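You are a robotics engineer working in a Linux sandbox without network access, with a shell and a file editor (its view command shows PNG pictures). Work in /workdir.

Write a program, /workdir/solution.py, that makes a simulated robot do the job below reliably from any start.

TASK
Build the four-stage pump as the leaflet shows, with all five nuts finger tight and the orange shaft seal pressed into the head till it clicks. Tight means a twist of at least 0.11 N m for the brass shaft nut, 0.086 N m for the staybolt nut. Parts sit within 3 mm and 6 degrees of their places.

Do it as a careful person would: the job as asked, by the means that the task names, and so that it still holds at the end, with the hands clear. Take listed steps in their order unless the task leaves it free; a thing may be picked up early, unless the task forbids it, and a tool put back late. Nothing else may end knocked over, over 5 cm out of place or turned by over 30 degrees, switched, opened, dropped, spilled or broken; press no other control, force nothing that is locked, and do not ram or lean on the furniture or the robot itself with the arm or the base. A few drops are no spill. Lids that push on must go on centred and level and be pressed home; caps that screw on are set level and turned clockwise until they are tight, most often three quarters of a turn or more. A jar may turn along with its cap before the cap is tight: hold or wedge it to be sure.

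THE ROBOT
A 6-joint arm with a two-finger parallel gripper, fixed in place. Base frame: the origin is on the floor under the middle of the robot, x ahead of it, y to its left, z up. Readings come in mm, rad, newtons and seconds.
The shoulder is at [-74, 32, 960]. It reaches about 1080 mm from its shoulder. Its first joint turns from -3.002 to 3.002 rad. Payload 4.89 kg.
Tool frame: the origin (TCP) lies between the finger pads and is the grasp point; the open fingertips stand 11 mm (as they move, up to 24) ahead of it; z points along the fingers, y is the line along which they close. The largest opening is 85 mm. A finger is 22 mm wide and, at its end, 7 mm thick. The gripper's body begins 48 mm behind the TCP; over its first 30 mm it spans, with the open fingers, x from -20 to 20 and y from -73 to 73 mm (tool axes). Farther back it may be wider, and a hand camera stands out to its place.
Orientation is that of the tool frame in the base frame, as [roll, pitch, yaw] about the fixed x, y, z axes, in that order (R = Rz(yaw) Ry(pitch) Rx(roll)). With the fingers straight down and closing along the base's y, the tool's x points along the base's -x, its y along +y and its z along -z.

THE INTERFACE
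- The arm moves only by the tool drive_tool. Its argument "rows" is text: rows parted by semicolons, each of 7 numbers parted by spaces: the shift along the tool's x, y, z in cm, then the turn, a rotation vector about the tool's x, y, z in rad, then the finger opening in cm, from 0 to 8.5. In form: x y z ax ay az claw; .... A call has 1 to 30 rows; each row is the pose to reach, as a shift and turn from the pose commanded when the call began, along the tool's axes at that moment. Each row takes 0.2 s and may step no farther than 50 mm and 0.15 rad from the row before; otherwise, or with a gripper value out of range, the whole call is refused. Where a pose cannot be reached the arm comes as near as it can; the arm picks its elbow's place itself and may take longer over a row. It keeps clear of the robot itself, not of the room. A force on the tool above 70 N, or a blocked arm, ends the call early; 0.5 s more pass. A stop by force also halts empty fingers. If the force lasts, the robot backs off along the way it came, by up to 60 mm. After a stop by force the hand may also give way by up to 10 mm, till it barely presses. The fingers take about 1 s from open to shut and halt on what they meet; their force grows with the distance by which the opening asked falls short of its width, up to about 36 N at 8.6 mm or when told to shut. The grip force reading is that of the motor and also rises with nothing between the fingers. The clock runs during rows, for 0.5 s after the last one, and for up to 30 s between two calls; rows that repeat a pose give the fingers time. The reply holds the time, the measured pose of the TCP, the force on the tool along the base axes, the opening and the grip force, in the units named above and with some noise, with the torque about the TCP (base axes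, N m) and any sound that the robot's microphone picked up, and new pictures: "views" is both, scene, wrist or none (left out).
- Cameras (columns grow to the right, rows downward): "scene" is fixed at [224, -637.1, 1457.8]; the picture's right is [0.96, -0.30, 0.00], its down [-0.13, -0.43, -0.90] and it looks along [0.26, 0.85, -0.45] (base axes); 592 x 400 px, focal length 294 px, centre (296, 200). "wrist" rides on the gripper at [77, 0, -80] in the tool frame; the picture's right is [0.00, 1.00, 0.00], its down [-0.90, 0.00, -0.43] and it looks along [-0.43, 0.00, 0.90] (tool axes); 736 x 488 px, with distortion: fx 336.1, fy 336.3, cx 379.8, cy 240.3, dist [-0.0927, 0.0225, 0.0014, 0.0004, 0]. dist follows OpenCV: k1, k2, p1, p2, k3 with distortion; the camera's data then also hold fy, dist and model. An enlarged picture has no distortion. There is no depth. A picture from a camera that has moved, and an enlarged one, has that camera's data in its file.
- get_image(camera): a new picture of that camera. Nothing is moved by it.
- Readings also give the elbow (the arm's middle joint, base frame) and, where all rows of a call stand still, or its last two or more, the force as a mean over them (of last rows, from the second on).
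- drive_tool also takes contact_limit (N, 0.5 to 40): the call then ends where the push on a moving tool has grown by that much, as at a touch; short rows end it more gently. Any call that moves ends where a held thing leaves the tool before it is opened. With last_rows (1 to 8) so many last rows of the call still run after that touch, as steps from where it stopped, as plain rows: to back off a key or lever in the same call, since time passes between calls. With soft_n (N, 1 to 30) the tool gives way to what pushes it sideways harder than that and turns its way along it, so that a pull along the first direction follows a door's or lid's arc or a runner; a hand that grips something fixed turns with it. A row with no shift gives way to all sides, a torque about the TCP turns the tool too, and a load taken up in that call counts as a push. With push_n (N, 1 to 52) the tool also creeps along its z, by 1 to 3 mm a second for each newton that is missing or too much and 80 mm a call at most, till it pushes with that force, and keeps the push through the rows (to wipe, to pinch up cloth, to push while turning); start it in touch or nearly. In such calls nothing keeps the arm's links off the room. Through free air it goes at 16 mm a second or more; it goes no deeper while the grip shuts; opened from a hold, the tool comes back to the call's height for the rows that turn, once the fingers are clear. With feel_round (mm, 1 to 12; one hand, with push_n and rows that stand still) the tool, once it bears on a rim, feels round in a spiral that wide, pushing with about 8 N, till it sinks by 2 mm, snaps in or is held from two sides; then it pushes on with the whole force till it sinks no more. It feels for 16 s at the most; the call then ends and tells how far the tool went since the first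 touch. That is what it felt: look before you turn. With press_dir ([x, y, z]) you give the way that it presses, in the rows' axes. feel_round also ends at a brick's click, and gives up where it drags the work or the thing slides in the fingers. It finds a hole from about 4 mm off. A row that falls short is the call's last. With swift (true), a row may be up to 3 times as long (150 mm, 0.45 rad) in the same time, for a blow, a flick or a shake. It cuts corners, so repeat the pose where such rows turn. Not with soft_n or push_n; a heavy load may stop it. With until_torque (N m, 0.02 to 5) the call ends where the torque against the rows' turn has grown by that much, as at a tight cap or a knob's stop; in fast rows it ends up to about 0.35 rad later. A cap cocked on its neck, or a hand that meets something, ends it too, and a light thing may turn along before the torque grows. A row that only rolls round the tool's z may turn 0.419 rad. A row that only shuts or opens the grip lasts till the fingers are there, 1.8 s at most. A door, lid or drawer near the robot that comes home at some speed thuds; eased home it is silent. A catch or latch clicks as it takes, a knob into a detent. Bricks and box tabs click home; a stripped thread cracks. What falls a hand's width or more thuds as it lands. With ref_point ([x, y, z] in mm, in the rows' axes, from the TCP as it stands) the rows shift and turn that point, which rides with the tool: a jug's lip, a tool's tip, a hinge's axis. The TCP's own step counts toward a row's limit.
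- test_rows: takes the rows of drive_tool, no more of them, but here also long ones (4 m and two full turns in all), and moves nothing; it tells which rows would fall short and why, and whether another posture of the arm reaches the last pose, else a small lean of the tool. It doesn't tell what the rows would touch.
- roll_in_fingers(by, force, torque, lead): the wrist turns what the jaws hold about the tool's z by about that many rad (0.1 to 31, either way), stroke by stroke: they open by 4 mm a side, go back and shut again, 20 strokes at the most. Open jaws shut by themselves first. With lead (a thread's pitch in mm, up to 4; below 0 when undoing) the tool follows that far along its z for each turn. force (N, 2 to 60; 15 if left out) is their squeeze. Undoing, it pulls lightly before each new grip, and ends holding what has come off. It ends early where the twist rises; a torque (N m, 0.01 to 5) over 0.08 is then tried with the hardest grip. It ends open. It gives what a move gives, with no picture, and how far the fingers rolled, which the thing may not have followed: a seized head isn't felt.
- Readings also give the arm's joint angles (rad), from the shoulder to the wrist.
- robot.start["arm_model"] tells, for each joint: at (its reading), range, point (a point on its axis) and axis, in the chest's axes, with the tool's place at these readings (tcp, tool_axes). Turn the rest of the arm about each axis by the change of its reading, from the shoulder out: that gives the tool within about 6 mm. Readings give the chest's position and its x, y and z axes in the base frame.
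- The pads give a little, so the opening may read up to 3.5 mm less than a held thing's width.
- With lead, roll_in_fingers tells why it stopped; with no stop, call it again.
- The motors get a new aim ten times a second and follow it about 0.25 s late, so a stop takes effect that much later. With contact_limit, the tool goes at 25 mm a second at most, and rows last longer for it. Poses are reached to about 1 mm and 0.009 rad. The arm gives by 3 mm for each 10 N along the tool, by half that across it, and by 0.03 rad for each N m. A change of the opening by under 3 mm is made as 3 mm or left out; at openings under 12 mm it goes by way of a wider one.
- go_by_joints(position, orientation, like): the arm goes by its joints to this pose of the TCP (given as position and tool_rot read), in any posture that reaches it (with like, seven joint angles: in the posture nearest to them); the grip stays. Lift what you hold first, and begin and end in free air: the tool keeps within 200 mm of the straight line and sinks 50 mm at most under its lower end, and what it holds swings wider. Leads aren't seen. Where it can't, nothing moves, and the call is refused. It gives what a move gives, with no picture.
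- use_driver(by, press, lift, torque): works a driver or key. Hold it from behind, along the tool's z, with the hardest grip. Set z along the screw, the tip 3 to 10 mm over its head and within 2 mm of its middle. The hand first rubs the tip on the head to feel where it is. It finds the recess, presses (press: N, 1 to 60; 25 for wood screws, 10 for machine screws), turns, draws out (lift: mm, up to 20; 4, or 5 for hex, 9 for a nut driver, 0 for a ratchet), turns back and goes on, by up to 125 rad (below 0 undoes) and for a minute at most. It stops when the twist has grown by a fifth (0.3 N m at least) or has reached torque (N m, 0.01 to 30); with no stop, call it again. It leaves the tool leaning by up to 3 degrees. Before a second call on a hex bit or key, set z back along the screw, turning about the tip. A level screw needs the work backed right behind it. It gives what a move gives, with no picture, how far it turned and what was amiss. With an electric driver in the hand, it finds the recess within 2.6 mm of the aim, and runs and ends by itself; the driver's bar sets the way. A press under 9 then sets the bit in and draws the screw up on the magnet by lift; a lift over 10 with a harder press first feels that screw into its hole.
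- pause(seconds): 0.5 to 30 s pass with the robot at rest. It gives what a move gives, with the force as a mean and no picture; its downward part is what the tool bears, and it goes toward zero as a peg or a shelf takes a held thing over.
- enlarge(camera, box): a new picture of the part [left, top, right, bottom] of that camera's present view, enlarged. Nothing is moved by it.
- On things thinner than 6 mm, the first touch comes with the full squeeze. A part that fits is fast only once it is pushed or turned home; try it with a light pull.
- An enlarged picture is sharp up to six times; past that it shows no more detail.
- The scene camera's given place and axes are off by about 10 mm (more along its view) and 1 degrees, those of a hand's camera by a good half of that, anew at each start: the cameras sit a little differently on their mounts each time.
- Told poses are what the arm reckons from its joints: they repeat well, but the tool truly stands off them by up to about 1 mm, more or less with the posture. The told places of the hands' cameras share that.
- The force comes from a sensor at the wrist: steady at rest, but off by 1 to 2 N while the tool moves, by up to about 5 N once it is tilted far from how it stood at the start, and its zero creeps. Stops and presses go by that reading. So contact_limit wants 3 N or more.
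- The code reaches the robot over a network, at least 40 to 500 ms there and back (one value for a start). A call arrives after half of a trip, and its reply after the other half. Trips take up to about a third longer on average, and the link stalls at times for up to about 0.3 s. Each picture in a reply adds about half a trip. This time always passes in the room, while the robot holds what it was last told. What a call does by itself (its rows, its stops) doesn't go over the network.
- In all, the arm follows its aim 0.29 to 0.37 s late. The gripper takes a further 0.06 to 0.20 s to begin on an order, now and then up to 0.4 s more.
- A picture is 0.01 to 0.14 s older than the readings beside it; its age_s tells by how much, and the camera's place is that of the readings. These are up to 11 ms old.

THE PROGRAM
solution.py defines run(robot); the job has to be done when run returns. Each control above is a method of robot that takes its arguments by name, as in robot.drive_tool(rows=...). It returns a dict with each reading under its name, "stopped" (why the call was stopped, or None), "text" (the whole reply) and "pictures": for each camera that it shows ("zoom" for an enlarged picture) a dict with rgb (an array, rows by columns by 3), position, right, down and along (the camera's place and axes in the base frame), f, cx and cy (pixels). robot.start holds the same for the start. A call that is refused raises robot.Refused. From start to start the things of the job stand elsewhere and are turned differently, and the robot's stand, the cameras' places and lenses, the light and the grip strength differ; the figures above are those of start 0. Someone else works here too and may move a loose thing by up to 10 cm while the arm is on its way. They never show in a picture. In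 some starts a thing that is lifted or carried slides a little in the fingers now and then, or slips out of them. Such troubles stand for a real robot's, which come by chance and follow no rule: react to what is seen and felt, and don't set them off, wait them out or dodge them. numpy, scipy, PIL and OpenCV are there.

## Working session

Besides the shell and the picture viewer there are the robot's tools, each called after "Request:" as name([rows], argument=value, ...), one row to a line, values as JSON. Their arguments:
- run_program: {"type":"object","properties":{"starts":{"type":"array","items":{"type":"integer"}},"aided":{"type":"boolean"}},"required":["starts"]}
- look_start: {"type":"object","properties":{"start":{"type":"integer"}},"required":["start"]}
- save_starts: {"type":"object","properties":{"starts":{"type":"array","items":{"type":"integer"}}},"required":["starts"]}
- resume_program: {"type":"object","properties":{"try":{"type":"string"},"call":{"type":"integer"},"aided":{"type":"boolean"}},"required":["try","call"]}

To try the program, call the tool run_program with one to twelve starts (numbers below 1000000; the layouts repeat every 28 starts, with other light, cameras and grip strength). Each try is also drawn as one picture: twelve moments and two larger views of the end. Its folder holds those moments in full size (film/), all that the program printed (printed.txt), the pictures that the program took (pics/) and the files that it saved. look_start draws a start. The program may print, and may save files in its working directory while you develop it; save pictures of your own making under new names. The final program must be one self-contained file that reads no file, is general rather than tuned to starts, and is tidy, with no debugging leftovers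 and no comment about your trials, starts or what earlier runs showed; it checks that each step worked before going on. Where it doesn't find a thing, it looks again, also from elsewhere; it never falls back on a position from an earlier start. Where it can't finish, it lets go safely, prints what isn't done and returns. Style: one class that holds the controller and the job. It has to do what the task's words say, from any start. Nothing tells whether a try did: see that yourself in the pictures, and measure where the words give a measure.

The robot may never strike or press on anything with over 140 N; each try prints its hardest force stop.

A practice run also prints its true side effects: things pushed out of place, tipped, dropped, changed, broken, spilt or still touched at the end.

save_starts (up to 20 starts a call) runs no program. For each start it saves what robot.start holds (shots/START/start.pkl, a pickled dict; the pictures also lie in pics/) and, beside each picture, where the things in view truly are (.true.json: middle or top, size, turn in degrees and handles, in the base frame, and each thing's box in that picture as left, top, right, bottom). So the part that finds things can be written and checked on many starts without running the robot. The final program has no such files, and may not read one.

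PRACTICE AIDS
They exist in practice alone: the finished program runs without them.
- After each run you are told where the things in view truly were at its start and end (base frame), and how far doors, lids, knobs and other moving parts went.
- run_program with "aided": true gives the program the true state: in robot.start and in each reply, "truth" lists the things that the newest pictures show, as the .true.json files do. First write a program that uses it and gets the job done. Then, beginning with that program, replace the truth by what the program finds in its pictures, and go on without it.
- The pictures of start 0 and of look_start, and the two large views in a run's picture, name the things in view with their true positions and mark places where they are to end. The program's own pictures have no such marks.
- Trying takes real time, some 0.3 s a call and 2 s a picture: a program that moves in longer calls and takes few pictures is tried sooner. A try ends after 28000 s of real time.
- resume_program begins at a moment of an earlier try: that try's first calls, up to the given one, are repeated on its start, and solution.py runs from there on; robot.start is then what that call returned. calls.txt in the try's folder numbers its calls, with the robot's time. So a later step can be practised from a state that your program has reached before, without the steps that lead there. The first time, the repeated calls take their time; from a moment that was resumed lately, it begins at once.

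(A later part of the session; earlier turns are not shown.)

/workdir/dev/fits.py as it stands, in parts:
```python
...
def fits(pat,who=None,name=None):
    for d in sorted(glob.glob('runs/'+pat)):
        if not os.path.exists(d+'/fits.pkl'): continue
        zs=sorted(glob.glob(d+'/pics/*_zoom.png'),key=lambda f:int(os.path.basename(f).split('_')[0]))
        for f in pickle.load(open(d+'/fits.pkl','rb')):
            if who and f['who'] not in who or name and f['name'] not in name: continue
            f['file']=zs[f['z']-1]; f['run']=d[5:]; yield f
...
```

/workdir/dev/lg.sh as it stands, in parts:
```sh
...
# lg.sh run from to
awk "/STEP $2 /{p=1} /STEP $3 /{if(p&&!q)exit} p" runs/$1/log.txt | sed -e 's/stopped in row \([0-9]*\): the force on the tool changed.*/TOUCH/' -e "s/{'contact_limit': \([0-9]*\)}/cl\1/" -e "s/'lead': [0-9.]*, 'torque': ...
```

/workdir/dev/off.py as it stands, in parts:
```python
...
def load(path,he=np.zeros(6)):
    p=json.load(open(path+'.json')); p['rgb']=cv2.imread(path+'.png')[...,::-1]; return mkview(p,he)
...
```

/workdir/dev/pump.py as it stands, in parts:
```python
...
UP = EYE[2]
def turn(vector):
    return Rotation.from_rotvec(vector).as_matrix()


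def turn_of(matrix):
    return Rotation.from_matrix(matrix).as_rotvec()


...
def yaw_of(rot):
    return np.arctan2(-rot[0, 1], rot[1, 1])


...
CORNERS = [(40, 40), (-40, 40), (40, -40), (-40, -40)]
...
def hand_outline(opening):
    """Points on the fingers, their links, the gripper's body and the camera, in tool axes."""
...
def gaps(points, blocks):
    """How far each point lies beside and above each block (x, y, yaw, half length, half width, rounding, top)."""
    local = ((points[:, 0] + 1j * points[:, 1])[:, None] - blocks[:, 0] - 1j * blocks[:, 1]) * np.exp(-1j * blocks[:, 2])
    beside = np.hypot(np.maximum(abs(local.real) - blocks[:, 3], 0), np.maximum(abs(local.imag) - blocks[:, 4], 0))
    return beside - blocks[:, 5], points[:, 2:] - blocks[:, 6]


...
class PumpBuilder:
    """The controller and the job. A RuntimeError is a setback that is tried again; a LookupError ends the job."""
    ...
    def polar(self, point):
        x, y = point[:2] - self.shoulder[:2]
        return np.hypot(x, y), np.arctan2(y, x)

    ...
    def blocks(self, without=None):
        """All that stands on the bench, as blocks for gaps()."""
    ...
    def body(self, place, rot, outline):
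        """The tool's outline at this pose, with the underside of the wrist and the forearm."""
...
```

View /workdir/out/a.jpg

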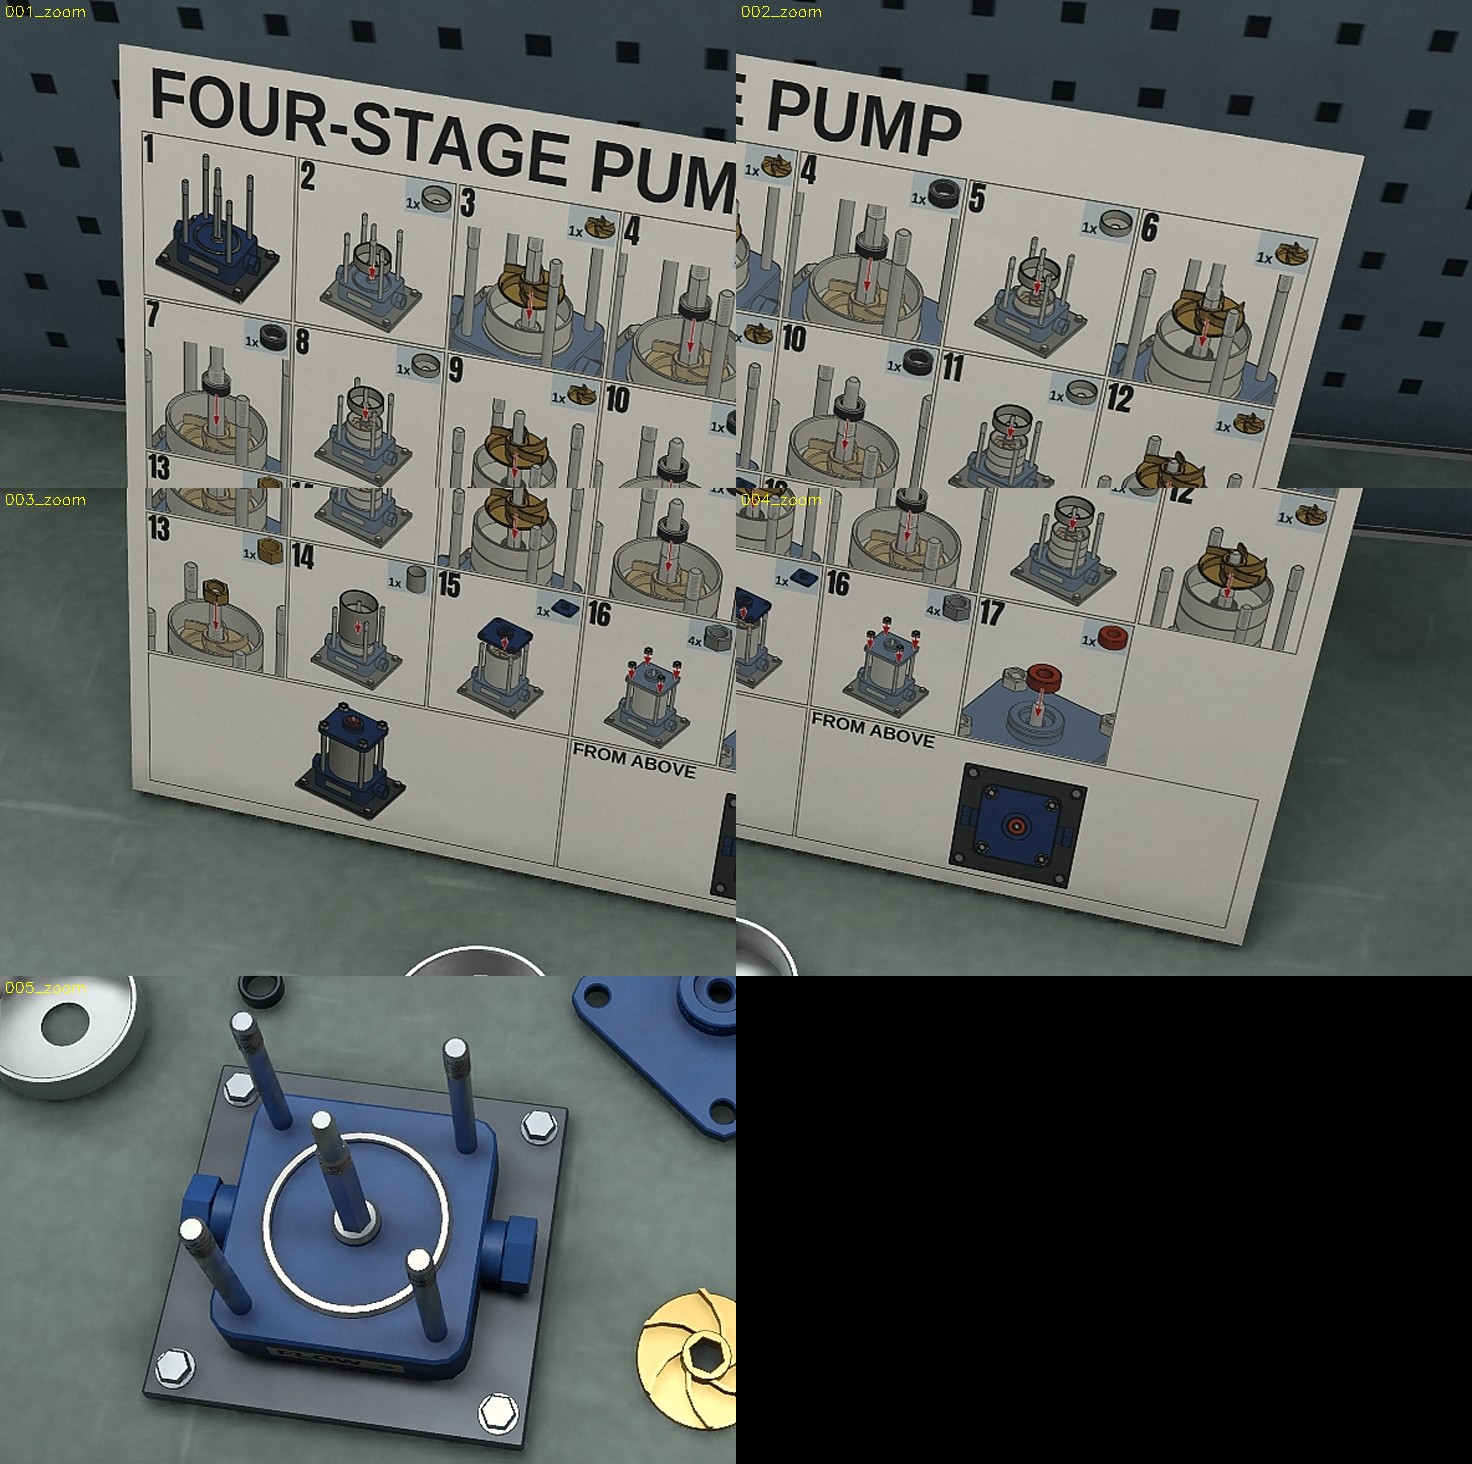

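```bash
cd /workdir && cat > dev/t13.py <<'E'
import sys; sys.path.insert(0,'dev')
from fits import *
for f in fits('022_start3',['sight'],['seal']):
    p,R=f['tool']; base,yaw=f['base']
    p=np.r_[p[:2],809.3]
    B=turn(UP*(yaw-np.pi/2))
    for c in CORNERS+[(0,0)]:
        q=B@np.array([*c,153.5 if c[0] else 171])+base
        print(c,(q-p)@R)
    print(f['n'],p,base,yaw_of(R)); break
E
python3 dev/t13.py; grep -h "SETBACK" runs/022_start*/log.txt | wc -l; for s in 1 4 5 6 9 21 3 8; do echo == $s; grep -B7 -A1 SETBACK runs/022_start$s/log.txt | sed -e 's/stopped in row \([0-9]*\): the force on the tool changed.*/TOUCH/' -e "s/{'contact_limit': \([0-9]*\)}/cl\1/" -e 's/  */ /g' | cut -c1-220 | awk '/SETBACK the fingers were|the nut did/{exit} {print}' | head -40; done
```

```text
(40, 40) [-63.19 -72.35 -83.8 ]
(-40, 40) [-142.91  -65.66  -83.81]
(40, -40) [-56.5    7.37 -83.92]
(-40, -40) [-136.22   14.06  -83.94]
(0, 0) [ -99.71  -29.18 -101.37]
337 [512.5 375.6 809.3] [470.38 470.52 739.71] 2.2715926535897935
40
== 1
 280 677.3 fit inspect_load jacket 0.28 [435.1 576.91 925.55] d [0.18 0.55 1.18] turn [-0.15 0.08 -0. ]
 280 677.3 SET DOWN
 281 677.3 drive [261. 724.2 875.2] F [-0.8, 0.8, -4.3] w 3.9 
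 282 681.3 drive cl5 [261.5 724. 840.7] F [-0.6, 0.3, -1.3] w 3.9 TOUCH
 282 683.9 LETGO jacket [-189.25 0.62 0.12] held [ -0.37 -41.8 100.28]
 283 683.9 drive [261.5 724. 840.7] F [-1.0, 0.6, 0.6] w 12.9 
 284 685.8 drive [261.4 723.8 877.7] F [-0.6, 0.6, 0.3] w 12.9 
 284 687.0 SETBACK the part sits badly in the fingers
 285 687.0 PICK jacket [300.72 710.71 740.54] r 750 {'swing': 1.05, 'lean': 0.0, 'direct': 1.0, 'cost': 0.13, 'opening': 19.6}
--
 298 711.4 STEP 13 head
 299 711.4 PICK head [657.21 602.19 740.54] r 848 {'swing': 0.0, 'lean': 0.0, 'direct': 1.0, 'cost': 0.25, 'opening': 56.0}
 300 711.4 drive [657.4 601.9 875.4] F [-1.7, 0.6, 0.8] w 56.0 
 301 715.3 fit sight head 0.90 [657.26 601.9 740.57] d [ 0.06 -0.28 0.03] turn [ 0. 0. 89.33]
 302 715.3 drive cl6 [657.1 602. 777.1] F [-1.0, 0.6, 0.6] w 56.0 
 303 720.7 drive [657.1 602. 777.2] F [-0.9, 0.4, 1.0] w 0.0 
 304 722.9 drive [657.1 602. 777.2] F [-1.0, 0.6, 0.6] w 56.0 
 304 725.1 SETBACK the grip missed the head
 305 725.1 drive [656.8 602. 875.8] F [-0.6, 0.7, -0.1] w 56.0 
 306 726.7 PICK head [657.26 601.9 740.54] r 848 {'swing': 0.52, 'lean': 0.0, 'direct': 1.0, 'cost': 1.28, 'opening': 56.0}
 307 726.7 drive [657.5 601.2 875.3] F [-0.4, 0.8, 0.3] w 56.0 
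 308 729.5 fit sight head 0.09 [655.56 606.34 740.54] d [-1.7 4.44 0. ] turn [ 0. 0. 85.53]
 308 729.5 SETBACK the head isn't where it was
 309 729.5 drive [657.4 601.2 875.3] F [-0.2, 0.4, 0.6] w 56.0 
== 4
 96 140.0 PICK sleeve [495.59 412.25 739.86] r 600 {'swing': 1.57, 'lean': 0.0, 'direct': 1.0, 'cost': 3.13, 'opening': 36.8}
 97 140.0 drive [495.3 413. 876.6] F [-0.7, 0.4, 0.1] w 37.1 
 98 144.3 fit sight sleeve 0.96 [495.62 412.33 739.9 ] d [0.03 0.08 0.04] turn [0. 0. 0.]
 99 144.3 drive cl6 [495.6 411.7 766.7] F [0.7, -0.2, 0.0] w 37.1 
 100 149.9 drive [495.6 411.8 766.8] F [0.5, 0.1, 0.0] w 20.9 
 101 151.9 drive [495.5 411.9 786.6] F [0.2, 0.0, -0.2] w 20.9 
 102 153.4 drive [484.7 482.8 948.3] F [0.0, -0.2, -0.3] w 0.0 heard: thud | stopped in row 8: the held thing left the tool; the commanded pose is now the measured one
 102 155.6 SETBACK the sleeve slipped out of the fingers
 103 155.6 drive [484.3 482.8 955.8] F [0.0, 0.3, -0.3] w 0.0 
--
 116 173.2 drive [323.1 503.2 786.8] F [-0.1, 0.1, -0.4] w 20.9 
 117 174.8 drive [471.2 542.2 953.4] F [-0.3, -0.4, 0.1] w 20.9 
 118 177.9 fit inspect_load sleeve 0.55 [470.06 541.45 926.91] d [ 1.04 0.18 -0.85] turn [ 0.14 0.06 -0. ]
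 119 177.9 drive [471.8 541.4 941.5] F [0.3, -0.1, 0.1] w 20.9 
 120 179.4 drive [471.9 541.4 941.4] F [0.2, -0.1, 0.3] w 20.9 
 121 180.6 drive [471.2 542.1 941.1] F [0.6, -0.1, 0.0] w 20.9 
 122 181.7 drive cl12 [471.5 541.9 893.3] F [0.5, -0.2, 0.5] w 20.9 TOUCH
 122 184.9 SETBACK the part caught on its way down
 123 184.9 drive [472. 542.1 955.5] F [0.3, -0.1, 0.0] w 20.9 
--
 209 335.6 PICK sleeve [530.68 757.57 739.86] r 892 {'swing': 0.87, 'lean': 0.0, 'direct': 1.0, 'cost': 0.03, 'opening': 36.8}
 210 335.6 drive [530.7 757. 876. ] F [0.1, -0.5, -0.3] w 36.4 
 211 339.1 fit sight sleeve 0.94 [529.86 757.8 739.89] d [-0.83 0.23 0.03] turn [0. 0. 0.]
 212 339.1 drive cl6 [529.8 757.9 767. ] F [0.0, 0.3, 0.5] w 36.4 
 213 344.7 drive [529.8 757.8 767. ] F [0.2, 0.0, 0.5] w 20.9 
 214 346.5 drive [530. 757.9 787.3] F [-0.3, 0.0, -0.4] w 20.9 
 215 348.0 drive [518.8 705.7 827.1] F [-0.3, 0.3, -0.2] w 0.0 stopped in row 4: the held thing left the tool; the commanded pose is now the measured one
 215 349.5 SETBACK the sleeve slipped out of the fingers
 216 349.5 drive [518.9 705.1 874.9] F [0.0, -0.4, 0.3] w 0.0 
== 5
 123 215.7 STEP 4 impeller
 126 215.7 PICK impeller [691.52 456.28 740.06] r 779 {'swing': 2.09, 'lean': 0.0, 'direct': 1.0, 'cost': 7.36, 'opening': 72.7}
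 127 215.7 drive [691.6 456.3 871.9] F [-0.3, 0.2, -0.2] w 73.2 
 128 222.2 fit sight impeller 0.87 [690.67 456.43 740.09] d [-0.85 0.15 0.04] turn [ 0. 0. -1.14]
 129 222.2 drive cl6 [691.3 455.8 761.1] F [0.3, -0.1, 0.3] w 73.2 
 130 228.1 drive [691.6 456.1 764.1] F [-0.8, -1.1, 6.9] w 0.0 
 131 230.7 drive [691.6 456.3 763.9] F [0.2, 0.0, -0.3] w 72.8 
 131 233.5 SETBACK the grip missed the impeller
 132 233.5 drive [690.9 455.5 874.8] F [0.1, -0.1, -1.0] w 72.8 
--
 183 329.5 drive [557.4 488.5 955.8] F [-0.4, -0.1, -0.3] w 85.2 
 184 331.2 fit find_on_pump chamber 0.86 [575.92 506.01 828.24] d [0.5 0.04 0.69] turn [ 0.13 0.02 -0. ]
 184 331.2 ONPUMP [0.32 0.38 0.69] [('sleeve', [2.0, 0.0, 89.0], 0), ('chamber', [1.0, -1.0, 100.0], 0)]
 184 331.2 STEP 7 impeller
 187 331.2 PICK impeller [690.67 456.43 740.06] r 779 {'swing': 1.05, 'lean': 0.0, 'direct': 1.0, 'cost': 27.12, 'opening': 72.7}
 188 331.2 drive [690.2 456.5 871.8] F [-0.6, 0.4, 0.3] w 73.2 
 189 335.8 fit sight impeller 0.09 [686.26 459.12 740.06] d [-4.41 2.69 0. ] turn [0. 0. 0.01]
 189 335.8 SETBACK the impeller isn't where it was
 190 335.8 drive [690.5 456.5 875.2] F [-0.6, 0.1, -0.2] w 73.2 
--
 372 989.8 drive [518.4 506.3 953.3] F [1.5, -0.6, -1.1] w 16.8 
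 373 993.6 fit inspect_load staybolt nut 0.99 [518.49 506.75 926.81] d [-0.3 0.35 -0.26] turn [-0.12 -0.28 -0.05]
 374 993.6 drive [518.6 506. 941.6] F [1.1, -0.6, -0.6] w 16.8 
 375 995.3 drive cl6 [519.5 505.9 920.2] F [0.3, -1.0, 3.3] w 16.8 TOUCH
 376 997.4 roll_ {'by': 3, 'lead': 1.5, 'torque': 0.2} [519.5 505.6 921.4] F [1.2, -0.5, -0.6] w 26.4 fingers rolled: 3.002 | strokes: 3
 377 1013.7 drive [518.6 506.2 921.3] F [1.0, -0.4, -0.7] w 26.4 
 378 1015.0 roll_ {'by': 31, 'lead': 1.5, 'torque': 0.2} [519.2 506.2 927.5] F [0.6, -0.5, 1.8] w 0.0 fingers rolled: 8.203 | strokes: 4 | stopped: the grip shut on nothing
== 6
 134 255.0 drive [668.5 237.1 782.2] F [-0.2, 0.0, -1.5] w 57.1 
 135 256.9 drive [434.1 577.3 946.7] F [0.8, -0.5, -0.9] w 57.1 
 136 261.9 fit inspect_load impeller 0.49 [433.54 577.2 925.22] d [-0.11 0.36 0.29] turn [ 0.01 -0.42 -0.97]
 137 261.9 drive [434.6 576.5 936.5] F [0.4, 0.0, -0.1] w 57.1 
 138 264.0 drive [434.5 576.7 936.4] F [0.0, 0.2, 0.0] w 57.1 
 139 265.4 drive [434.4 576.5 937.3] F [0.1, -0.3, -0.1] w 57.1 
 140 266.8 drive cl12 [435.4 577.3 884.9] F [0.6, 0.5, -5.2] w 57.1 TOUCH
 140 270.4 SETBACK the part caught on its way down
 141 270.4 drive [434.8 576.3 959. ] F [0.2, -0.1, -1.3] w 57.1 
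== 9
 63 95.6 STEP 0 chamber
 64 95.6 PICK chamber [219.76 547.52 740.13] r 571 {'swing': 1.05, 'lean': 0.0, 'direct': 1.0, 'cost': 5.0, 'opening': 85.0}
 65 95.6 drive [220. 548.2 866.2] F [0.4, 0.0, 0.2] w 85.2 
 66 103.4 fit sight chamber 0.91 [220.05 547.18 740.31] d [ 0.28 -0.34 0.18] turn [0. 0. 0.]
 67 103.4 drive cl6 [220.2 547.5 761.7] F [-0.1, 0.0, 0.2] w 85.2 
 68 109.0 drive [220.1 546.7 764.1] F [-0.8, -1.8, 7.6] w 0.0 
 69 111.8 drive [220.2 547. 764. ] F [-0.4, -0.6, 0.2] w 85.2 
 69 114.9 SETBACK the grip missed the chamber
 70 114.9 drive [220.2 546.8 875.2] F [-0.2, -0.2, -0.3] w 85.2 
 71 116.5 PICK chamber [220.05 547.18 740.13] r 570 {'swing': 0.52, 'lean': 0.0, 'direct': 1.0, 'cost': 6.57, 'opening': 85.0}
 72 116.5 drive [220.1 547.2 866.5] F [-0.3, -0.3, 0.1] w 85.2 
 73 119.5 fit sight chamber 0.03 [220.82 544.44 740.13] d [ 0.77 -2.74 0. ] turn [0. 0. 0.]
 73 119.5 SETBACK the chamber isn't where it was
 74 119.5 drive [220.1 547. 874.8] F [0.3, -0.1, -0.3] w 85.2 
== 21
 75 121.5 STEP 1 impeller
 77 121.5 PICK impeller [647.57 -96.93 740.16] r 596 {'swing': 4.19, 'lean': 0.0, 'direct': 1.0, 'cost': 2.35, 'opening': 72.7}
 78 121.5 drive [647.4 -97. 872.2] F [0.0, 0.0, 0.3] w 73.3 
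 79 125.7 fit sight impeller 0.91 [647.34 -97.42 740.2 ] d [-0.23 -0.49 0.03] turn [0. 0. 0.63]
 80 125.7 drive cl6 [647.1 -96.9 760.9] F [0.1, 0.3, -0.2] w 73.3 
 81 131.4 drive [647. -97.1 763.9] F [-1.3, 0.6, 7.6] w 0.0 
 82 133.8 drive [647. -96.9 763.7] F [0.4, 0.8, 0.0] w 73.0 
 82 136.6 SETBACK the grip missed the impeller
 83 136.6 drive [646.7 -96.7 875.2] F [-0.6, -0.3, 0.1] w 73.0 
 85 138.2 PICK impeller [647.34 -97.42 740.16] r 595 {'swing': 0.0, 'lean': 0.0, 'direct': 1.0, 'cost': 3.97, 'opening': 72.7}
 86 138.2 drive [647.2 -97.4 872. ] F [0.2, 1.4, 0.0] w 73.0 
 87 143.8 fit sight impeller 0.05 [648.28 -98.31 740.16] d [ 0.94 -0.89 -0. ] turn [ 0. 0. 50.12]
 87 143.8 SETBACK the impeller isn't where it was
 88 143.8 drive [647.2 -97.8 875. ] F [-0.9, 1.2, 0.0] w 73.0 
== 3
 239 489.6 PICK chamber [297.92 715.57 739.71] r 754 {'swing': 1.05, 'lean': 0.0, 'direct': 1.0, 'cost': 5.06, 'opening': 85.0}
 240 489.6 drive [297.6 715.9 866.4] F [0.5, -0.4, -0.1] w 85.2 
 241 494.8 fit sight chamber 0.94 [297.73 715.11 739.81] d [-0.19 -0.45 0.1 ] turn [0. 0. 0.]
 242 494.8 drive cl6 [297.3 714.5 761.5] F [0.3, -0.3, 0.3] w 85.2 
 243 501.1 drive [297.3 714.5 761.8] F [0.6, 0.2, 0.3] w 76.0 
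 244 503.4 drive [297.1 714.8 782.2] F [0.1, 0.3, -2.5] w 76.0 
 245 505.3 drive [376.8 630.5 820.5] F [0.4, 0.3, -0.9] w 5.6 stopped in row 5: the held thing left the tool; the commanded pose is now the measured one
 245 507.4 SETBACK the chamber slipped out of the fingers
 246 507.4 drive [376.9 630.4 874.8] F [0.1, -0.2, -0.6] w 0.0 
--
 329 850.1 fit find_on_pump jacket 0.84 [469.62 470.39 784.5 ] d [-0.77 -0.13 1.28] turn [-0.02 0.2 0. ]
 329 850.1 ONPUMP [-0.45 -0.64 1.28] [('chamber', [1.0, -1.0, 78.0], 0), ('impeller', [-0.0, -1.0, 100.0], 0), ('sleeve', [-0.0, -1.0, 89.0], 0), ('chamber', [1.0, -1.0, 122.0], 0), ('impeller', [-0.0, -1.0, 78.0], 0), (
 329 850.1 STEP 13 head
 335 850.1 PICK seal [512.86 375.55 739.71] r 588 {'swing': 2.27, 'lean': 0.0, 'direct': 1.0, 'cost': 28.44, 'opening': 39.9}
 336 850.1 drive [512.5 375.6 876. ] F [0.6, 0.3, 0.3] w 40.0 
 337 860.8 fit sight seal 0.93 [512.65 375.33 739.73] d [-0.21 -0.22 0.02] turn [0. 0. 0.]
 338 860.8 drive cl6 [512.9 375.6 809.3] F [0.9, -0.9, 1.4] w 40.0 TOUCH
== 8
 94 132.4 PICK chamber [353.47 466.15 740.21] r 551 {'swing': 0.7, 'lean': 0.0, 'direct': 1.0, 'cost': 5.18, 'opening': 85.0}
 95 132.4 drive [353.4 465.6 866.8] F [-0.2, 0.7, -0.6] w 85.2 
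 96 141.6 fit sight chamber 0.93 [354.11 465.63 740.3 ] d [ 0.64 -0.52 0.09] turn [0. 0. 0.]
 97 141.6 drive cl6 [354.5 465.7 762.4] F [-0.7, 0.0, -0.2] w 85.2 
 98 147.5 drive [354.1 464.9 762.7] F [-0.3, -0.2, 1.2] w 76.0 
 99 149.5 drive [353.8 465.8 782.4] F [-0.6, -0.2, -2.4] w 76.0 
 100 151.3 drive [377.1 482.4 914.9] F [-0.6, 0.1, -0.7] w 39.7 stopped in row 6: the held thing left the tool; the commanded pose is now the measured one
 100 153.4 SETBACK the chamber slipped out of the fingers
 100 153.4 SURVEY ['chamber']
--
 151 252.9 STEP 3 chamber
 152 252.9 PICK chamber [147.1 661.08 740.21] r 667 {'swing': 1.22, 'lean': 0.0, 'direct': 1.0, 'cost': 5.04, 'opening': 85.0}
 153 252.9 drive [147.3 662.1 867.6] F [-0.5, 0.0, 0.1] w 84.9 
 154 258.0 fit sight chamber 0.94 [147.34 659.84 740.32] d [ 0.24 -1.24 0.11] turn [0. 0. 0.]
 155 258.0 drive cl6 [147.4 660.1 762.1] F [-0.3, -0.2, 0.0] w 84.9 
 156 264.0 drive [147.4 660.2 762.3] F [-0.8, 0.4, -0.2] w 76.0 
 157 266.0 drive [147.3 660.6 783.8] F [-0.5, 0.2, -0.4] w 30.4 stopped in row 4: the held thing left the tool; the commanded pose is now the measured one
 157 268.5 SETBACK the chamber slipped out of the fingers
 158 268.5 drive [147.3 660.6 875.5] F [-0.2, -0.3, -0.5] w 0.0 
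--
 387 1022.1 drive [413.7 542. 942.9] F [-0.7, 0.1, 0.2] w 16.7 
 388 1024.0 drive cl6 [414.2 541.3 920.4] F [-0.6, 0.4, 0.9] w 16.7 TOUCH
 389 1026.2 roll_ {'by': 3, 'lead': 1.5, 'torque': 0.2} [413.7 540.9 919.6] F [-0.6, -0.2, 0.7] w 26.4 fingers rolled: 3.002 | strokes: 3
 390 1042.9 drive [413.6 541.9 919.9] F [-0.1, 0.1, 0.5] w 26.4 
 391 1044.2 roll_ {'by': 31, 'lead': 1.5, 'torque': 0.2} [413.9 541.1 917. ] F [-0.8, -0.2, 0.2] w 26.4 fingers rolled: 17.453 | strokes: 7
 392 1106.4 roll_ {'by': 31, 'lead': 1.5, 'torque': 0.2} [412.3 539.4 919.2] F [-0.9, 0.3, 0.6] w 26.7 fingers rolled: 8.011 | strokes: 7 | stopped: it turns too hard, or the strokes slip, at about 0.06 N m
 393 1163.1 roll_ {'by': 31, 'lead': 1.5, 'torque': 0.2} [412.3 539.4 919.2] F [-0.7, 0.2, 0.4] w 0.0 fingers rolled: 0.0 | strokes: 0 | stopped: the jaws are shut, and hold nothing
```

```bash
cd /workdir && cat > dev/st.py <<'E'
import sys; sys.path.insert(0,'dev')
from fits import *
import collections
G=collections.defaultdict(list)
for f in fits(sys.argv[1],sys.argv[2].split(',')):
    st=f['starts']; ref=st[0][1] if len(st)==1 else st[2][1]
    G[f['who'],f['name']].append([f['res'][0],*((f['res'][2]-ref)@f['axes']),*np.degrees(turn_of(f['res'][1]@st[0][0].T)@f['axes'])])
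for k,v in sorted(G.items()):
    v=np.array(v); print(k,len(v),'score',np.percentile(v[:,0],[0,10,50,100]),'\n    lo',v[:,1:].min(0),'med',np.median(v[:,1:],0),'hi',v[:,1:].max(0))
E
python3 dev/st.py '022_*' inspect_load,find_on_pump; grep -h -A3 "push_n" runs/022_start0/log.txt | cut -c1-250; grep -h "push_n" runs/022_*/log.txt | cut -c1-130
```

```text
('find_on_pump', 'chamber') 49 score [0.72 0.82 0.85 0.91] 
    lo [-1.72 -0.83  0.54 -3.44 -1.61 -0.  ] med [ 0.41  0.2   0.84  0.04 -0.    0.  ] hi [1.14 4.43 6.21 0.23 0.19 0.  ]
('find_on_pump', 'head') 11 score [0.53 0.54 0.56 0.6 ] 
    lo [-0.19 -0.35 -1.07 -0.13 -0.71 -0.19] med [ 0.39  0.3  -0.75  0.02 -0.2   0.08] hi [ 0.91  0.5  -0.12  0.47  0.12  0.71]
('find_on_pump', 'impeller') 48 score [0.54 0.59 0.65 0.72] 
    lo [-0.28 -0.38 -0.29 -0.21 -0.2  -2.08] med [ 0.14  0.19  0.33 -0.02  0.05  0.11] hi [0.44 0.56 0.75 0.16 0.18 2.1 ]
('find_on_pump', 'jacket') 12 score [0.82 0.83 0.85 0.9 ] 
    lo [-0.85 -0.85  0.54 -0.12 -0.   -0.  ] med [-0.5  -0.16  1.36 -0.05  0.11 -0.  ] hi [0.06 0.42 1.7  0.21 0.2  0.  ]
('find_on_pump', 'seal') 9 score [0.81 0.82 0.82 0.84] 
    lo [-0.37 -0.22  0.11  0.11 -0.61 -0.  ] med [ 0.07 -0.06  0.37  0.25  0.1  -0.  ] hi [0.6  0.07 1.46 0.73 0.43 0.  ]
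('find_on_pump', 'shaft nut') 12 score [0.7  0.7  0.71 0.74] 
    lo [-0.35 -0.29 -0.75 -0.59 -0.68 27.16] med [ 0.35  0.18 -0.41  0.   -0.02 33.55] hi [ 0.62  0.48  0.75  0.55  0.44 37.96]
('find_on_pump', 'sleeve') 36 score [0.6  0.62 0.65 0.7 ] 
    lo [-1.08 -0.39 -0.96 -1.19 -0.37 -0.  ] med [-0.    0.12  0.47  0.01 -0.17  0.  ] hi [0.71 0.48 2.46 0.3  1.02 0.  ]
('find_on_pump', 'staybolt nut') 38 score [0.96 0.97 0.98 0.99] 
    lo [-0.37 -0.44 -1.16 -0.5  -0.18 -2.52] med [ 0.2   0.17  0.14 -0.13  0.25 30.49] hi [ 0.5   0.47  1.78  0.21  0.9  53.53]
('inspect_load', 'chamber') 48 score [0.38 0.42 0.46 0.56] 
    lo [-1.   -0.75 -1.13 -0.34 -0.4  -0.  ] med [ 0.32  0.15 -0.65 -0.06  0.15  0.  ] hi [0.89 0.72 4.97 0.13 0.5  0.  ]
('inspect_load', 'head') 11 score [0.46 0.5  0.57 0.68] 
    lo [-0.16 -0.57 -0.42 -0.42 -0.54 -0.51] med [ 0.09 -0.    0.36  0.03 -0.   -0.03] hi [0.81 0.22 1.14 0.24 0.53 0.19]
('inspect_load', 'impeller') 49 score [0.44 0.46 0.55 0.75] 
    lo [-0.72 -0.47 -0.83 -0.36 -1.23 -2.03] med [-0.14  0.06 -0.18 -0.13 -0.43 -0.  ] hi [0.62 0.61 0.71 0.23 0.99 1.09]
('inspect_load', 'jacket') 13 score [0.28 0.34 0.37 0.47] 
    lo [-0.51 -0.78 -0.17 -0.15 -0.15 -0.  ] med [-0.01  0.68  0.84  0.01  0.02  0.  ] hi [0.8  0.93 3.25 0.19 0.22 0.  ]
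('inspect_load', 'seal') 9 score [0.52 0.52 0.59 0.65] 
    lo [-1.46 -0.47 -0.43 -0.07 -1.38 -0.  ] med [-0.46 -0.1   2.   -0.03 -0.93 -0.  ] hi [0.74 0.39 2.47 0.04 0.85 0.  ]
('inspect_load', 'shaft nut') 12 score [0.5  0.61 0.76 0.96] 
    lo [-0.06 -0.24 -2.21 -0.16 -0.09 -0.5 ] med [ 0.44  0.04 -0.43 -0.04  0.07 -0.07] hi [0.86 0.39 0.4  0.06 1.19 0.35]
('inspect_load', 'sleeve') 37 score [0.51 0.54 0.57 0.63] 
    lo [-0.26 -0.51 -1.29 -0.26 -0.61 -0.  ] med [ 0.31  0.13 -0.42 -0.06 -0.06 -0.  ] hi [1.04 0.76 0.23 0.14 1.83 0.  ]
('inspect_load', 'staybolt nut') 54 score [0.83 0.93 0.98 0.99] 
    lo [-0.87 -0.5  -2.31 -0.2  -0.91 -0.5 ] med [-0.03  0.08 -0.2   0.    0.04  0.  ] hi [1.29 0.52 1.52 0.24 1.06 0.74]
 443 1562.1     drive {'push_n': 25} [469.8 611.7 926.6] F [-2.4, -3.9, 25.5] w 12.8 heard: snap
 444 1564.9     drive  [470.  611.6 965.3] F [0.6, -0.4, -1.4] w 12.4 
 445 1566.3     drive  [452.2 594.7 956. ] F [0.0, -0.5, -0.4] w 50.4 
 446 1568.0 fit find_on_pump seal 0.82 [470.06 611.63 893.51] d [ 0.13 -0.11  0.37] turn [ 0.37  0.1  -0.  ]
 443 1562.1     drive {'push_n': 25} [469.8 611.7 926.6] F [-2.4, -3.9, 25.5] w 12.8 heard: snap
 427 1542.5     drive {'push_n': 25} [434.8 576.4 926.8] F [-4.9, -4.0, 25.0] w 12.9 heard: snap
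 438 1688.7     drive {'push_n': 25} [505.7 505.4 926.8] F [-4.7, -3.4, 24.7] w 12.8 heard: snap
 400 1425.9     drive {'push_n': 25} [469.9 541.1 926.6] F [-2.8, -2.9, 24.4] w 12.8 heard: snap
 420 1511.3     drive {'push_n': 25} [ 514.9 -100.8  926.5] F [-6.2, -0.5, 24.9] w 13.1 heard: snap
 420 1504.5     drive {'push_n': 25} [470.3 540.7 926.6] F [-3.6, -3.3, 24.6] w 13.0 heard: snap
 406 1593.8     drive {'push_n': 25} [434.3 576.8 926.7] F [-1.8, -1.8, 24.9] w 12.9 heard: snap | hardest press of base, trunk or
 437 1559.6     drive {'push_n': 25} [ 415.8 -401.1  926.4] F [-3.3, 5.2, 25.8] w 13.3 heard: snap
 425 1517.6     drive {'push_n': 25} [400.1 541.8 926.6] F [-0.3, -1.0, 23.6] w 12.8 heard: snap
```

```bash
cd /workdir && grep -c "hardest press" runs/022_*/log.txt; grep -m2 -B6 "hardest press" runs/022_start6/log.txt | cut -c1-330; cat runs/022_start6/printed.txt | tail -5;  grep -h "heard" runs/022_*/log.txt | sed -e 's/.*heard/heard/' | cut -c1-40 | sort | uniq -c; grep -h "test \|REFUSED" runs/022_*/log.txt | cut -c1-200 | head
```

```text
runs/022_start0/log.txt:0
runs/022_start1/log.txt:0
runs/022_start10/log.txt:0
runs/022_start2/log.txt:0
runs/022_start21/log.txt:0
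runs/022_start3/log.txt:0
runs/022_start4/log.txt:0
runs/022_start5/log.txt:0
runs/022_start6/log.txt:140
runs/022_start7/log.txt:0
runs/022_start8/log.txt:0
runs/022_start9/log.txt:0
 221  421.8 fit sight chamber 0.87 [395.89 943.11 740.62] d [ 0.01 -0.46  0.11] turn [0. 0. 0.]
 222  421.8     drive {'contact_limit': 6} [396.  943.6 764.7] F [1.0, 1.3, 0.6] w 84.8 
 223  427.7     drive  [395.9 943.5 764.9] F [0.8, 0.6, 0.6] w 75.9 
 224  429.8     drive  [396.2 943.3 784.6] F [0.8, 1.4, -2.8] w 75.9 
 224  431.6 SET DOWN
 225  431.6     drive  [328.5 796.4 800.4] F [1.3, 1.0, -2.6] w 75.9 
 226  434.5     drive {'contact_limit': 5} [328.2 798.1 798.4] F [1.3, 0.2, -3.4] w 75.9 the forearm leant on something, up to 77 N | hardest press of base, trunk or arm so far: 75 N | stops so far: 1 | stopped in row 1: the arm was blocked (forearm on someth
 226  437.6 LETGO chamber [-231.58   81.45   33.5 ] held [11.   -0.   21.77]
 227  437.6     drive  [328.2 798.1 798.4] F [0.9, 0.6, -1.0] w 85.1 hardest press of base, trunk or arm so far: 75 N | stops so far: 1
The pump is built.
['4:the part caught on its way down']
      8 heard: snap
      1 heard: snap | hardest press of base, tru
      2 heard: thud | fingers rolled: 12.566 | s
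      1 heard: thud | fingers rolled: 3.142 | st
      1 heard: thud | fingers rolled: 6.283 | st
      1 heard: thud | stopped in row 8: the held
 191  373.3     test would fall short: row 12 (row 12: the arm would meet the robot's body; short by 57.0 mm and 0.0 rad; no clear posture reaches the last pose from here;
 192  373.3     test would fall short: row 14 (row 14: the arm would meet the robot's body; short by 57.0 mm and 0.0 rad; no clear posture reaches the last pose from here;
 193  373.3     test would fall short: row 12 (row 12: the arm would meet the robot's body; short by 57.0 mm and 0.0 rad; no clear posture reaches the last pose from here;
 194  373.3     test would fall short: row 15 (row 15: the arm would meet the robot's body; short by 57.0 mm and 0.0 rad; no clear posture reaches the last pose from here;
 195  373.3     test would fall short: row 12 (row 12: the arm would meet the robot's body; short by 57.0 mm and 0.0 rad; no clear posture reaches the last pose from here;
 196  373.3     test would fall short: row 17 (row 17: the arm would meet the robot's body; short by 57.0 mm and 0.0 rad; no clear posture reaches the last pose from here;
 197  373.3     test would fall short: row 12 (row 12: the arm would meet the robot's body; short by 57.0 mm and 0.0 rad; no clear posture reaches the last pose from here;
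 198  373.3     test would fall short: row 18 (row 18: the arm would meet the robot's body; short by 57.0 mm and 0.0 rad; no clear posture reaches the last pose from here;
 199  373.3     test would fall short: row 12 (row 12: the arm would meet the robot's body; short by 57.0 mm and 0.0 rad; no clear posture reaches the last pose from here;
 200  373.3     test would fall short: row 20 (row 20: the arm would meet the robot's body; short by 57.0 mm and 0.0 rad; no clear posture reaches the last pose from here;
```

```bash
cd /workdir && grep -E "^ 2(1[6-9]|2[0-9]|3[0-2]) " runs/022_start6/log.txt | cut -c1-200; grep -c "test would" runs/022_*/log.txt; cat > dev/t14.py <<'E'
import sys; sys.path.insert(0,'dev')
from fits import *
st=pickle.load(open('runs/022_start6/state09.pkl','rb'))
j=PumpBuilder.__new__(PumpBuilder); vars(j).update(st)
f=[f for f in fits('022_start6',['sight']) if f['n']==221][0]
p,R=f['tool']; print(p,R,yaw_of(R))
spot=np.array([328.2,798.1,798.4])
yaw=j.polar(spot)[1]; R2=turn(UP*(yaw-yaw_of(R)))@R
pts=j.body(spot,R2,hand_outline(76)); B=j.blocks(); b,a=gaps(pts,B); c=np.maximum(b,a)
i,k=np.unravel_index(c.argmin(),c.shape); print(c.min(),i,len(pts),pts[i],B[k]); print(pts[-24:]); print(j.base,j.shoulder)
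E
python3 dev/t14.py
```

```text
 216  413.1     drive  [434.7 577.  951.9] F [-0.3, -0.5, -0.3] w 30.0 
 217  414.8     drive  [416.7 559.  956.2] F [0.0, -0.1, -0.3] w 50.1 
 218  416.6 fit find_on_pump sleeve 0.67 [434.48 577.2  847.08] d [0.27 0.45 0.57] turn [ 0.03 -0.24  0.  ]
 218  416.6 ONPUMP [-0.13  0.51  0.57] [('sleeve', [1.0, 0.0, 110.0], 0)]
 218  416.6 STEP 9 chamber
 219  416.6 PICK chamber [395.89 943.57 740.51] r 1002 {'swing': 1.05, 'lean': 0.45, 'direct': 0.0, 'cost': 63.14, 'opening': 85.0}
 220  416.6     drive  [396.3 944.2 869.6] F [1.6, 0.9, -0.4] w 84.8 
 221  421.8 fit sight chamber 0.87 [395.89 943.11 740.62] d [ 0.01 -0.46  0.11] turn [0. 0. 0.]
 222  421.8     drive {'contact_limit': 6} [396.  943.6 764.7] F [1.0, 1.3, 0.6] w 84.8 
 223  427.7     drive  [395.9 943.5 764.9] F [0.8, 0.6, 0.6] w 75.9 
 224  429.8     drive  [396.2 943.3 784.6] F [0.8, 1.4, -2.8] w 75.9 
 224  431.6 SET DOWN
 225  431.6     drive  [328.5 796.4 800.4] F [1.3, 1.0, -2.6] w 75.9 
 226  434.5     drive {'contact_limit': 5} [328.2 798.1 798.4] F [1.3, 0.2, -3.4] w 75.9 the forearm leant on something, up to 77 N | hardest press of base, trunk or arm so far: 75 N | stops so far: 1
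 226  437.6 LETGO chamber [-231.58   81.45   33.5 ] held [11.   -0.   21.77]
 227  437.6     drive  [328.2 798.1 798.4] F [0.9, 0.6, -1.0] w 85.1 hardest press of base, trunk or arm so far: 75 N | stops so far: 1
 228  439.8     drive  [328.2 798.  869.8] F [1.0, 0.7, -1.4] w 85.1 hardest press of base, trunk or arm so far: 75 N | stops so far: 1
 229  441.4 PICK chamber [328.47 796.11 740.51] r 840 {'swing': 0.87, 'lean': 0.0, 'direct': 1.0, 'cost': 5.03, 'opening': 85.0}
 230  441.4     drive  [328.2 795.8 867.9] F [-0.2, 0.5, 0.3] w 85.1 hardest press of base, trunk or arm so far: 75 N | stops so far: 1
 231  444.4 fit sight chamber 0.75 [333.34 800.84 740.66] d [4.87 4.73 0.15] turn [0. 0. 0.]
 232  444.4     drive {'contact_limit': 6} [333.8 800.7 761.3] F [0.1, -0.1, 0.8] w 85.1 hardest press of base, trunk or arm so far: 75 N | stops so far: 1
runs/022_start0/log.txt:0
runs/022_start1/log.txt:0
runs/022_start10/log.txt:0
runs/022_start2/log.txt:0
runs/022_start21/log.txt:0
runs/022_start3/log.txt:0
runs/022_start4/log.txt:0
runs/022_start5/log.txt:0
runs/022_start6/log.txt:0
runs/022_start7/log.txt:33
runs/022_start8/log.txt:0
runs/022_start9/log.txt:0
[396.3 944.2 869.6] [[-0.45 -0.87  0.21]
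 [-0.78  0.5   0.37]
 [-0.43  0.   -0.9 ]] 1.0462782243503619
76.1956850378906 223 225 [378.55 516.18 987.7 ] [434.21 576.75   0.     0.     0.     7.   911.51]
[[ 295.34  699.25  970.83]
 [ 301.65  710.54  976.89]
 [ 307.96  721.83  982.95]
 [ 314.28  733.12  989.01]
 [ 320.59  744.41  995.07]
 [ 326.9   755.71 1001.13]
 [ 333.22  767.   1007.19]
 [ 339.53  778.29 1013.25]
 [ 339.53  778.29 1013.25]
 [ 355.37  769.44 1013.25]
 [ 371.2   760.58 1013.25]
 [ 387.04  751.73 1013.25]
 [ 402.87  742.87 1013.25]
 [ 418.71  734.02 1013.25]
 [ 434.54  725.17 1013.25]
 [ 450.38  716.31 1013.25]
 [ 450.38  716.31 1013.25]
 [ 438.41  682.96 1008.99]
 [ 426.44  649.6  1004.74]
 [ 414.47  616.25 1000.48]
 [ 402.5   582.89  996.22]
 [ 390.52  549.54  991.96]
 [ 378.55  516.18  987.7 ]
 [ 366.58  482.83  983.45]]
[434.21 576.75 740.51] [ 60.2   0.  959.9]
```

```bash
cd /workdir && cat > solution.py <<'E'
def run(robot):
    s=robot.start
    print({k:s[k] for k in ('position','tool_rot','joint angles','elbow')})
    r=robot.get_image(camera='scene')
    robot.enlarge(camera='scene',box=[60,60,400,290])
E
```

```text
(no output)
```

Request:
resume_program(try="022_start6", call=226)

```text
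start 6: the program ran to its end; ended at 439 s after 2 calls; force stops 0; side effects: ms chamber1 is still touched; picture: runs/024_start6/film.png
truly, at the start (base frame, mm): stage chamber middle [76.0, 770.0, 753.0], turned -117.0 degrees; stage impeller middle [668.0, 236.0, 746.0], turned 157.0 degrees; stage chamber middle [396.0, 942.0, 753.0], turned -3.0 degrees; stage impeller middle [343.0, 447.0, 746.0], turned 103.0 degrees; spacer sleeve middle [526.0, 648.0, 745.0], turned 121.0 degrees; stage chamber middle [329.0, 827.0, 753.0], turned -49.0 degrees; stage impeller middle [783.0, 371.0, 746.0], turned 22.0 degrees; spacer sleeve middle [410.0, 748.0, 745.0], turned 145.0 degrees; stage chamber middle [253.0, 652.0, 753.0], turned -108.0 degrees; stage impeller middle [537.0, 360.0, 746.0], turned 8.0 degrees; outer jacket middle [99.0, 911.0, 786.0], turned 43.0 degrees; pump head middle [840.0, 253.0, 752.0], turned -62.0 degrees; brass shaft nut middle [295.0, 560.0, 745.0], turned -173.0 degrees; orange shaft seal middle [473.0, 701.0, 745.0], turned -47.0 degrees; staybolt nut middle [558.0, 758.0, 745.0], turned 162.0 degrees; staybolt nut middle [609.0, 300.0, 745.0], turned 48.0 degrees
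truly, at the end (base frame, mm): stage chamber middle [435.0, 577.0, 818.0], turned -152.0 degrees; stage chamber middle [328.0, 798.0, 786.0], turned 9.0 degrees; stage impeller middle [435.0, 576.0, 840.0], turned 137.0 degrees; stage chamber middle [435.0, 577.0, 840.0], turned -65.0 degrees; stage impeller middle [783.0, 371.0, 746.0], turned 22.0 degrees; outer jacket middle [99.0, 911.0, 786.0], turned 43.0 degrees; pump head middle [840.0, 253.0, 752.0], turned -62.0 degrees; staybolt nut middle [558.0, 758.0, 745.0], turned 162.0 degrees; staybolt nut middle [651.0, 459.0, 745.0], turned 28.0 degrees; staybolt nut middle [585.0, 673.0, 745.0], turned -51.0 degrees; leaflet middle [781.0, 760.0, 873.0], turned -47.0 degrees
{'position': [328.2, 798.3, 798.1], 'tool_rot': [-3.136, 0.476, -1.894], 'joint angles': [1.063, 0.899, 0.0, 1.384, 2.754, 1.491, -0.164], 'elbow': [215.9, 293.9, 1224.2]}
```

```bash
cd /workdir && ls runs/024_start6/pics; python3 - <<'E'
import pickle,numpy as np,glob
s=pickle.load(open(glob.glob('shots/6/start.pkl')[0],'rb'))
for k,v in s['arm_model'].items(): print(k,v)
E
cp runs/024_start6/pics/*zoom.png out/a.png
```

```text
267_scene.json
267_scene.png
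268_zoom.json
268_zoom.png
at [0.57823, 0.22113, 0.0, 1.42628, 1.64794, 1.57045, 0.57788]
range [[-2.96706, 2.96706], [-1.65806, 1.95477], [0.0, 0.0], [0.03491, 2.86234], [-1.15192, 4.76475], [-2.96706, 2.96706], [-3.05433, 3.05433]]
point [[60.0, 0.0, 0.0], [-15.4, 115.6, 0.0], [-15.4, 115.6, 0.0], [134.2, 56.8, 414.7], [461.5, 270.5, 384.7], [392.1, 376.8, 384.7], [475.9, 431.5, 284.7]]
axis [[0.0, 0.0, 1.0], [-0.5466, 0.8374, 0.0], [0.0, 0.0, 0.0], [-0.5466, 0.8374, 0.0], [0.5466, -0.8374, 0.0], [-0.8374, -0.5466, -0.0007], [0.0004, 0.0007, -1.0]]
slides [False, False, False, False, False, False, False]
tcp [475.9, 431.6, 142.7]
tool_axes [[-1.0, -0.0005, -0.0004], [-0.0005, 1.0, 0.0007], [0.0004, 0.0007, -1.0]]
```

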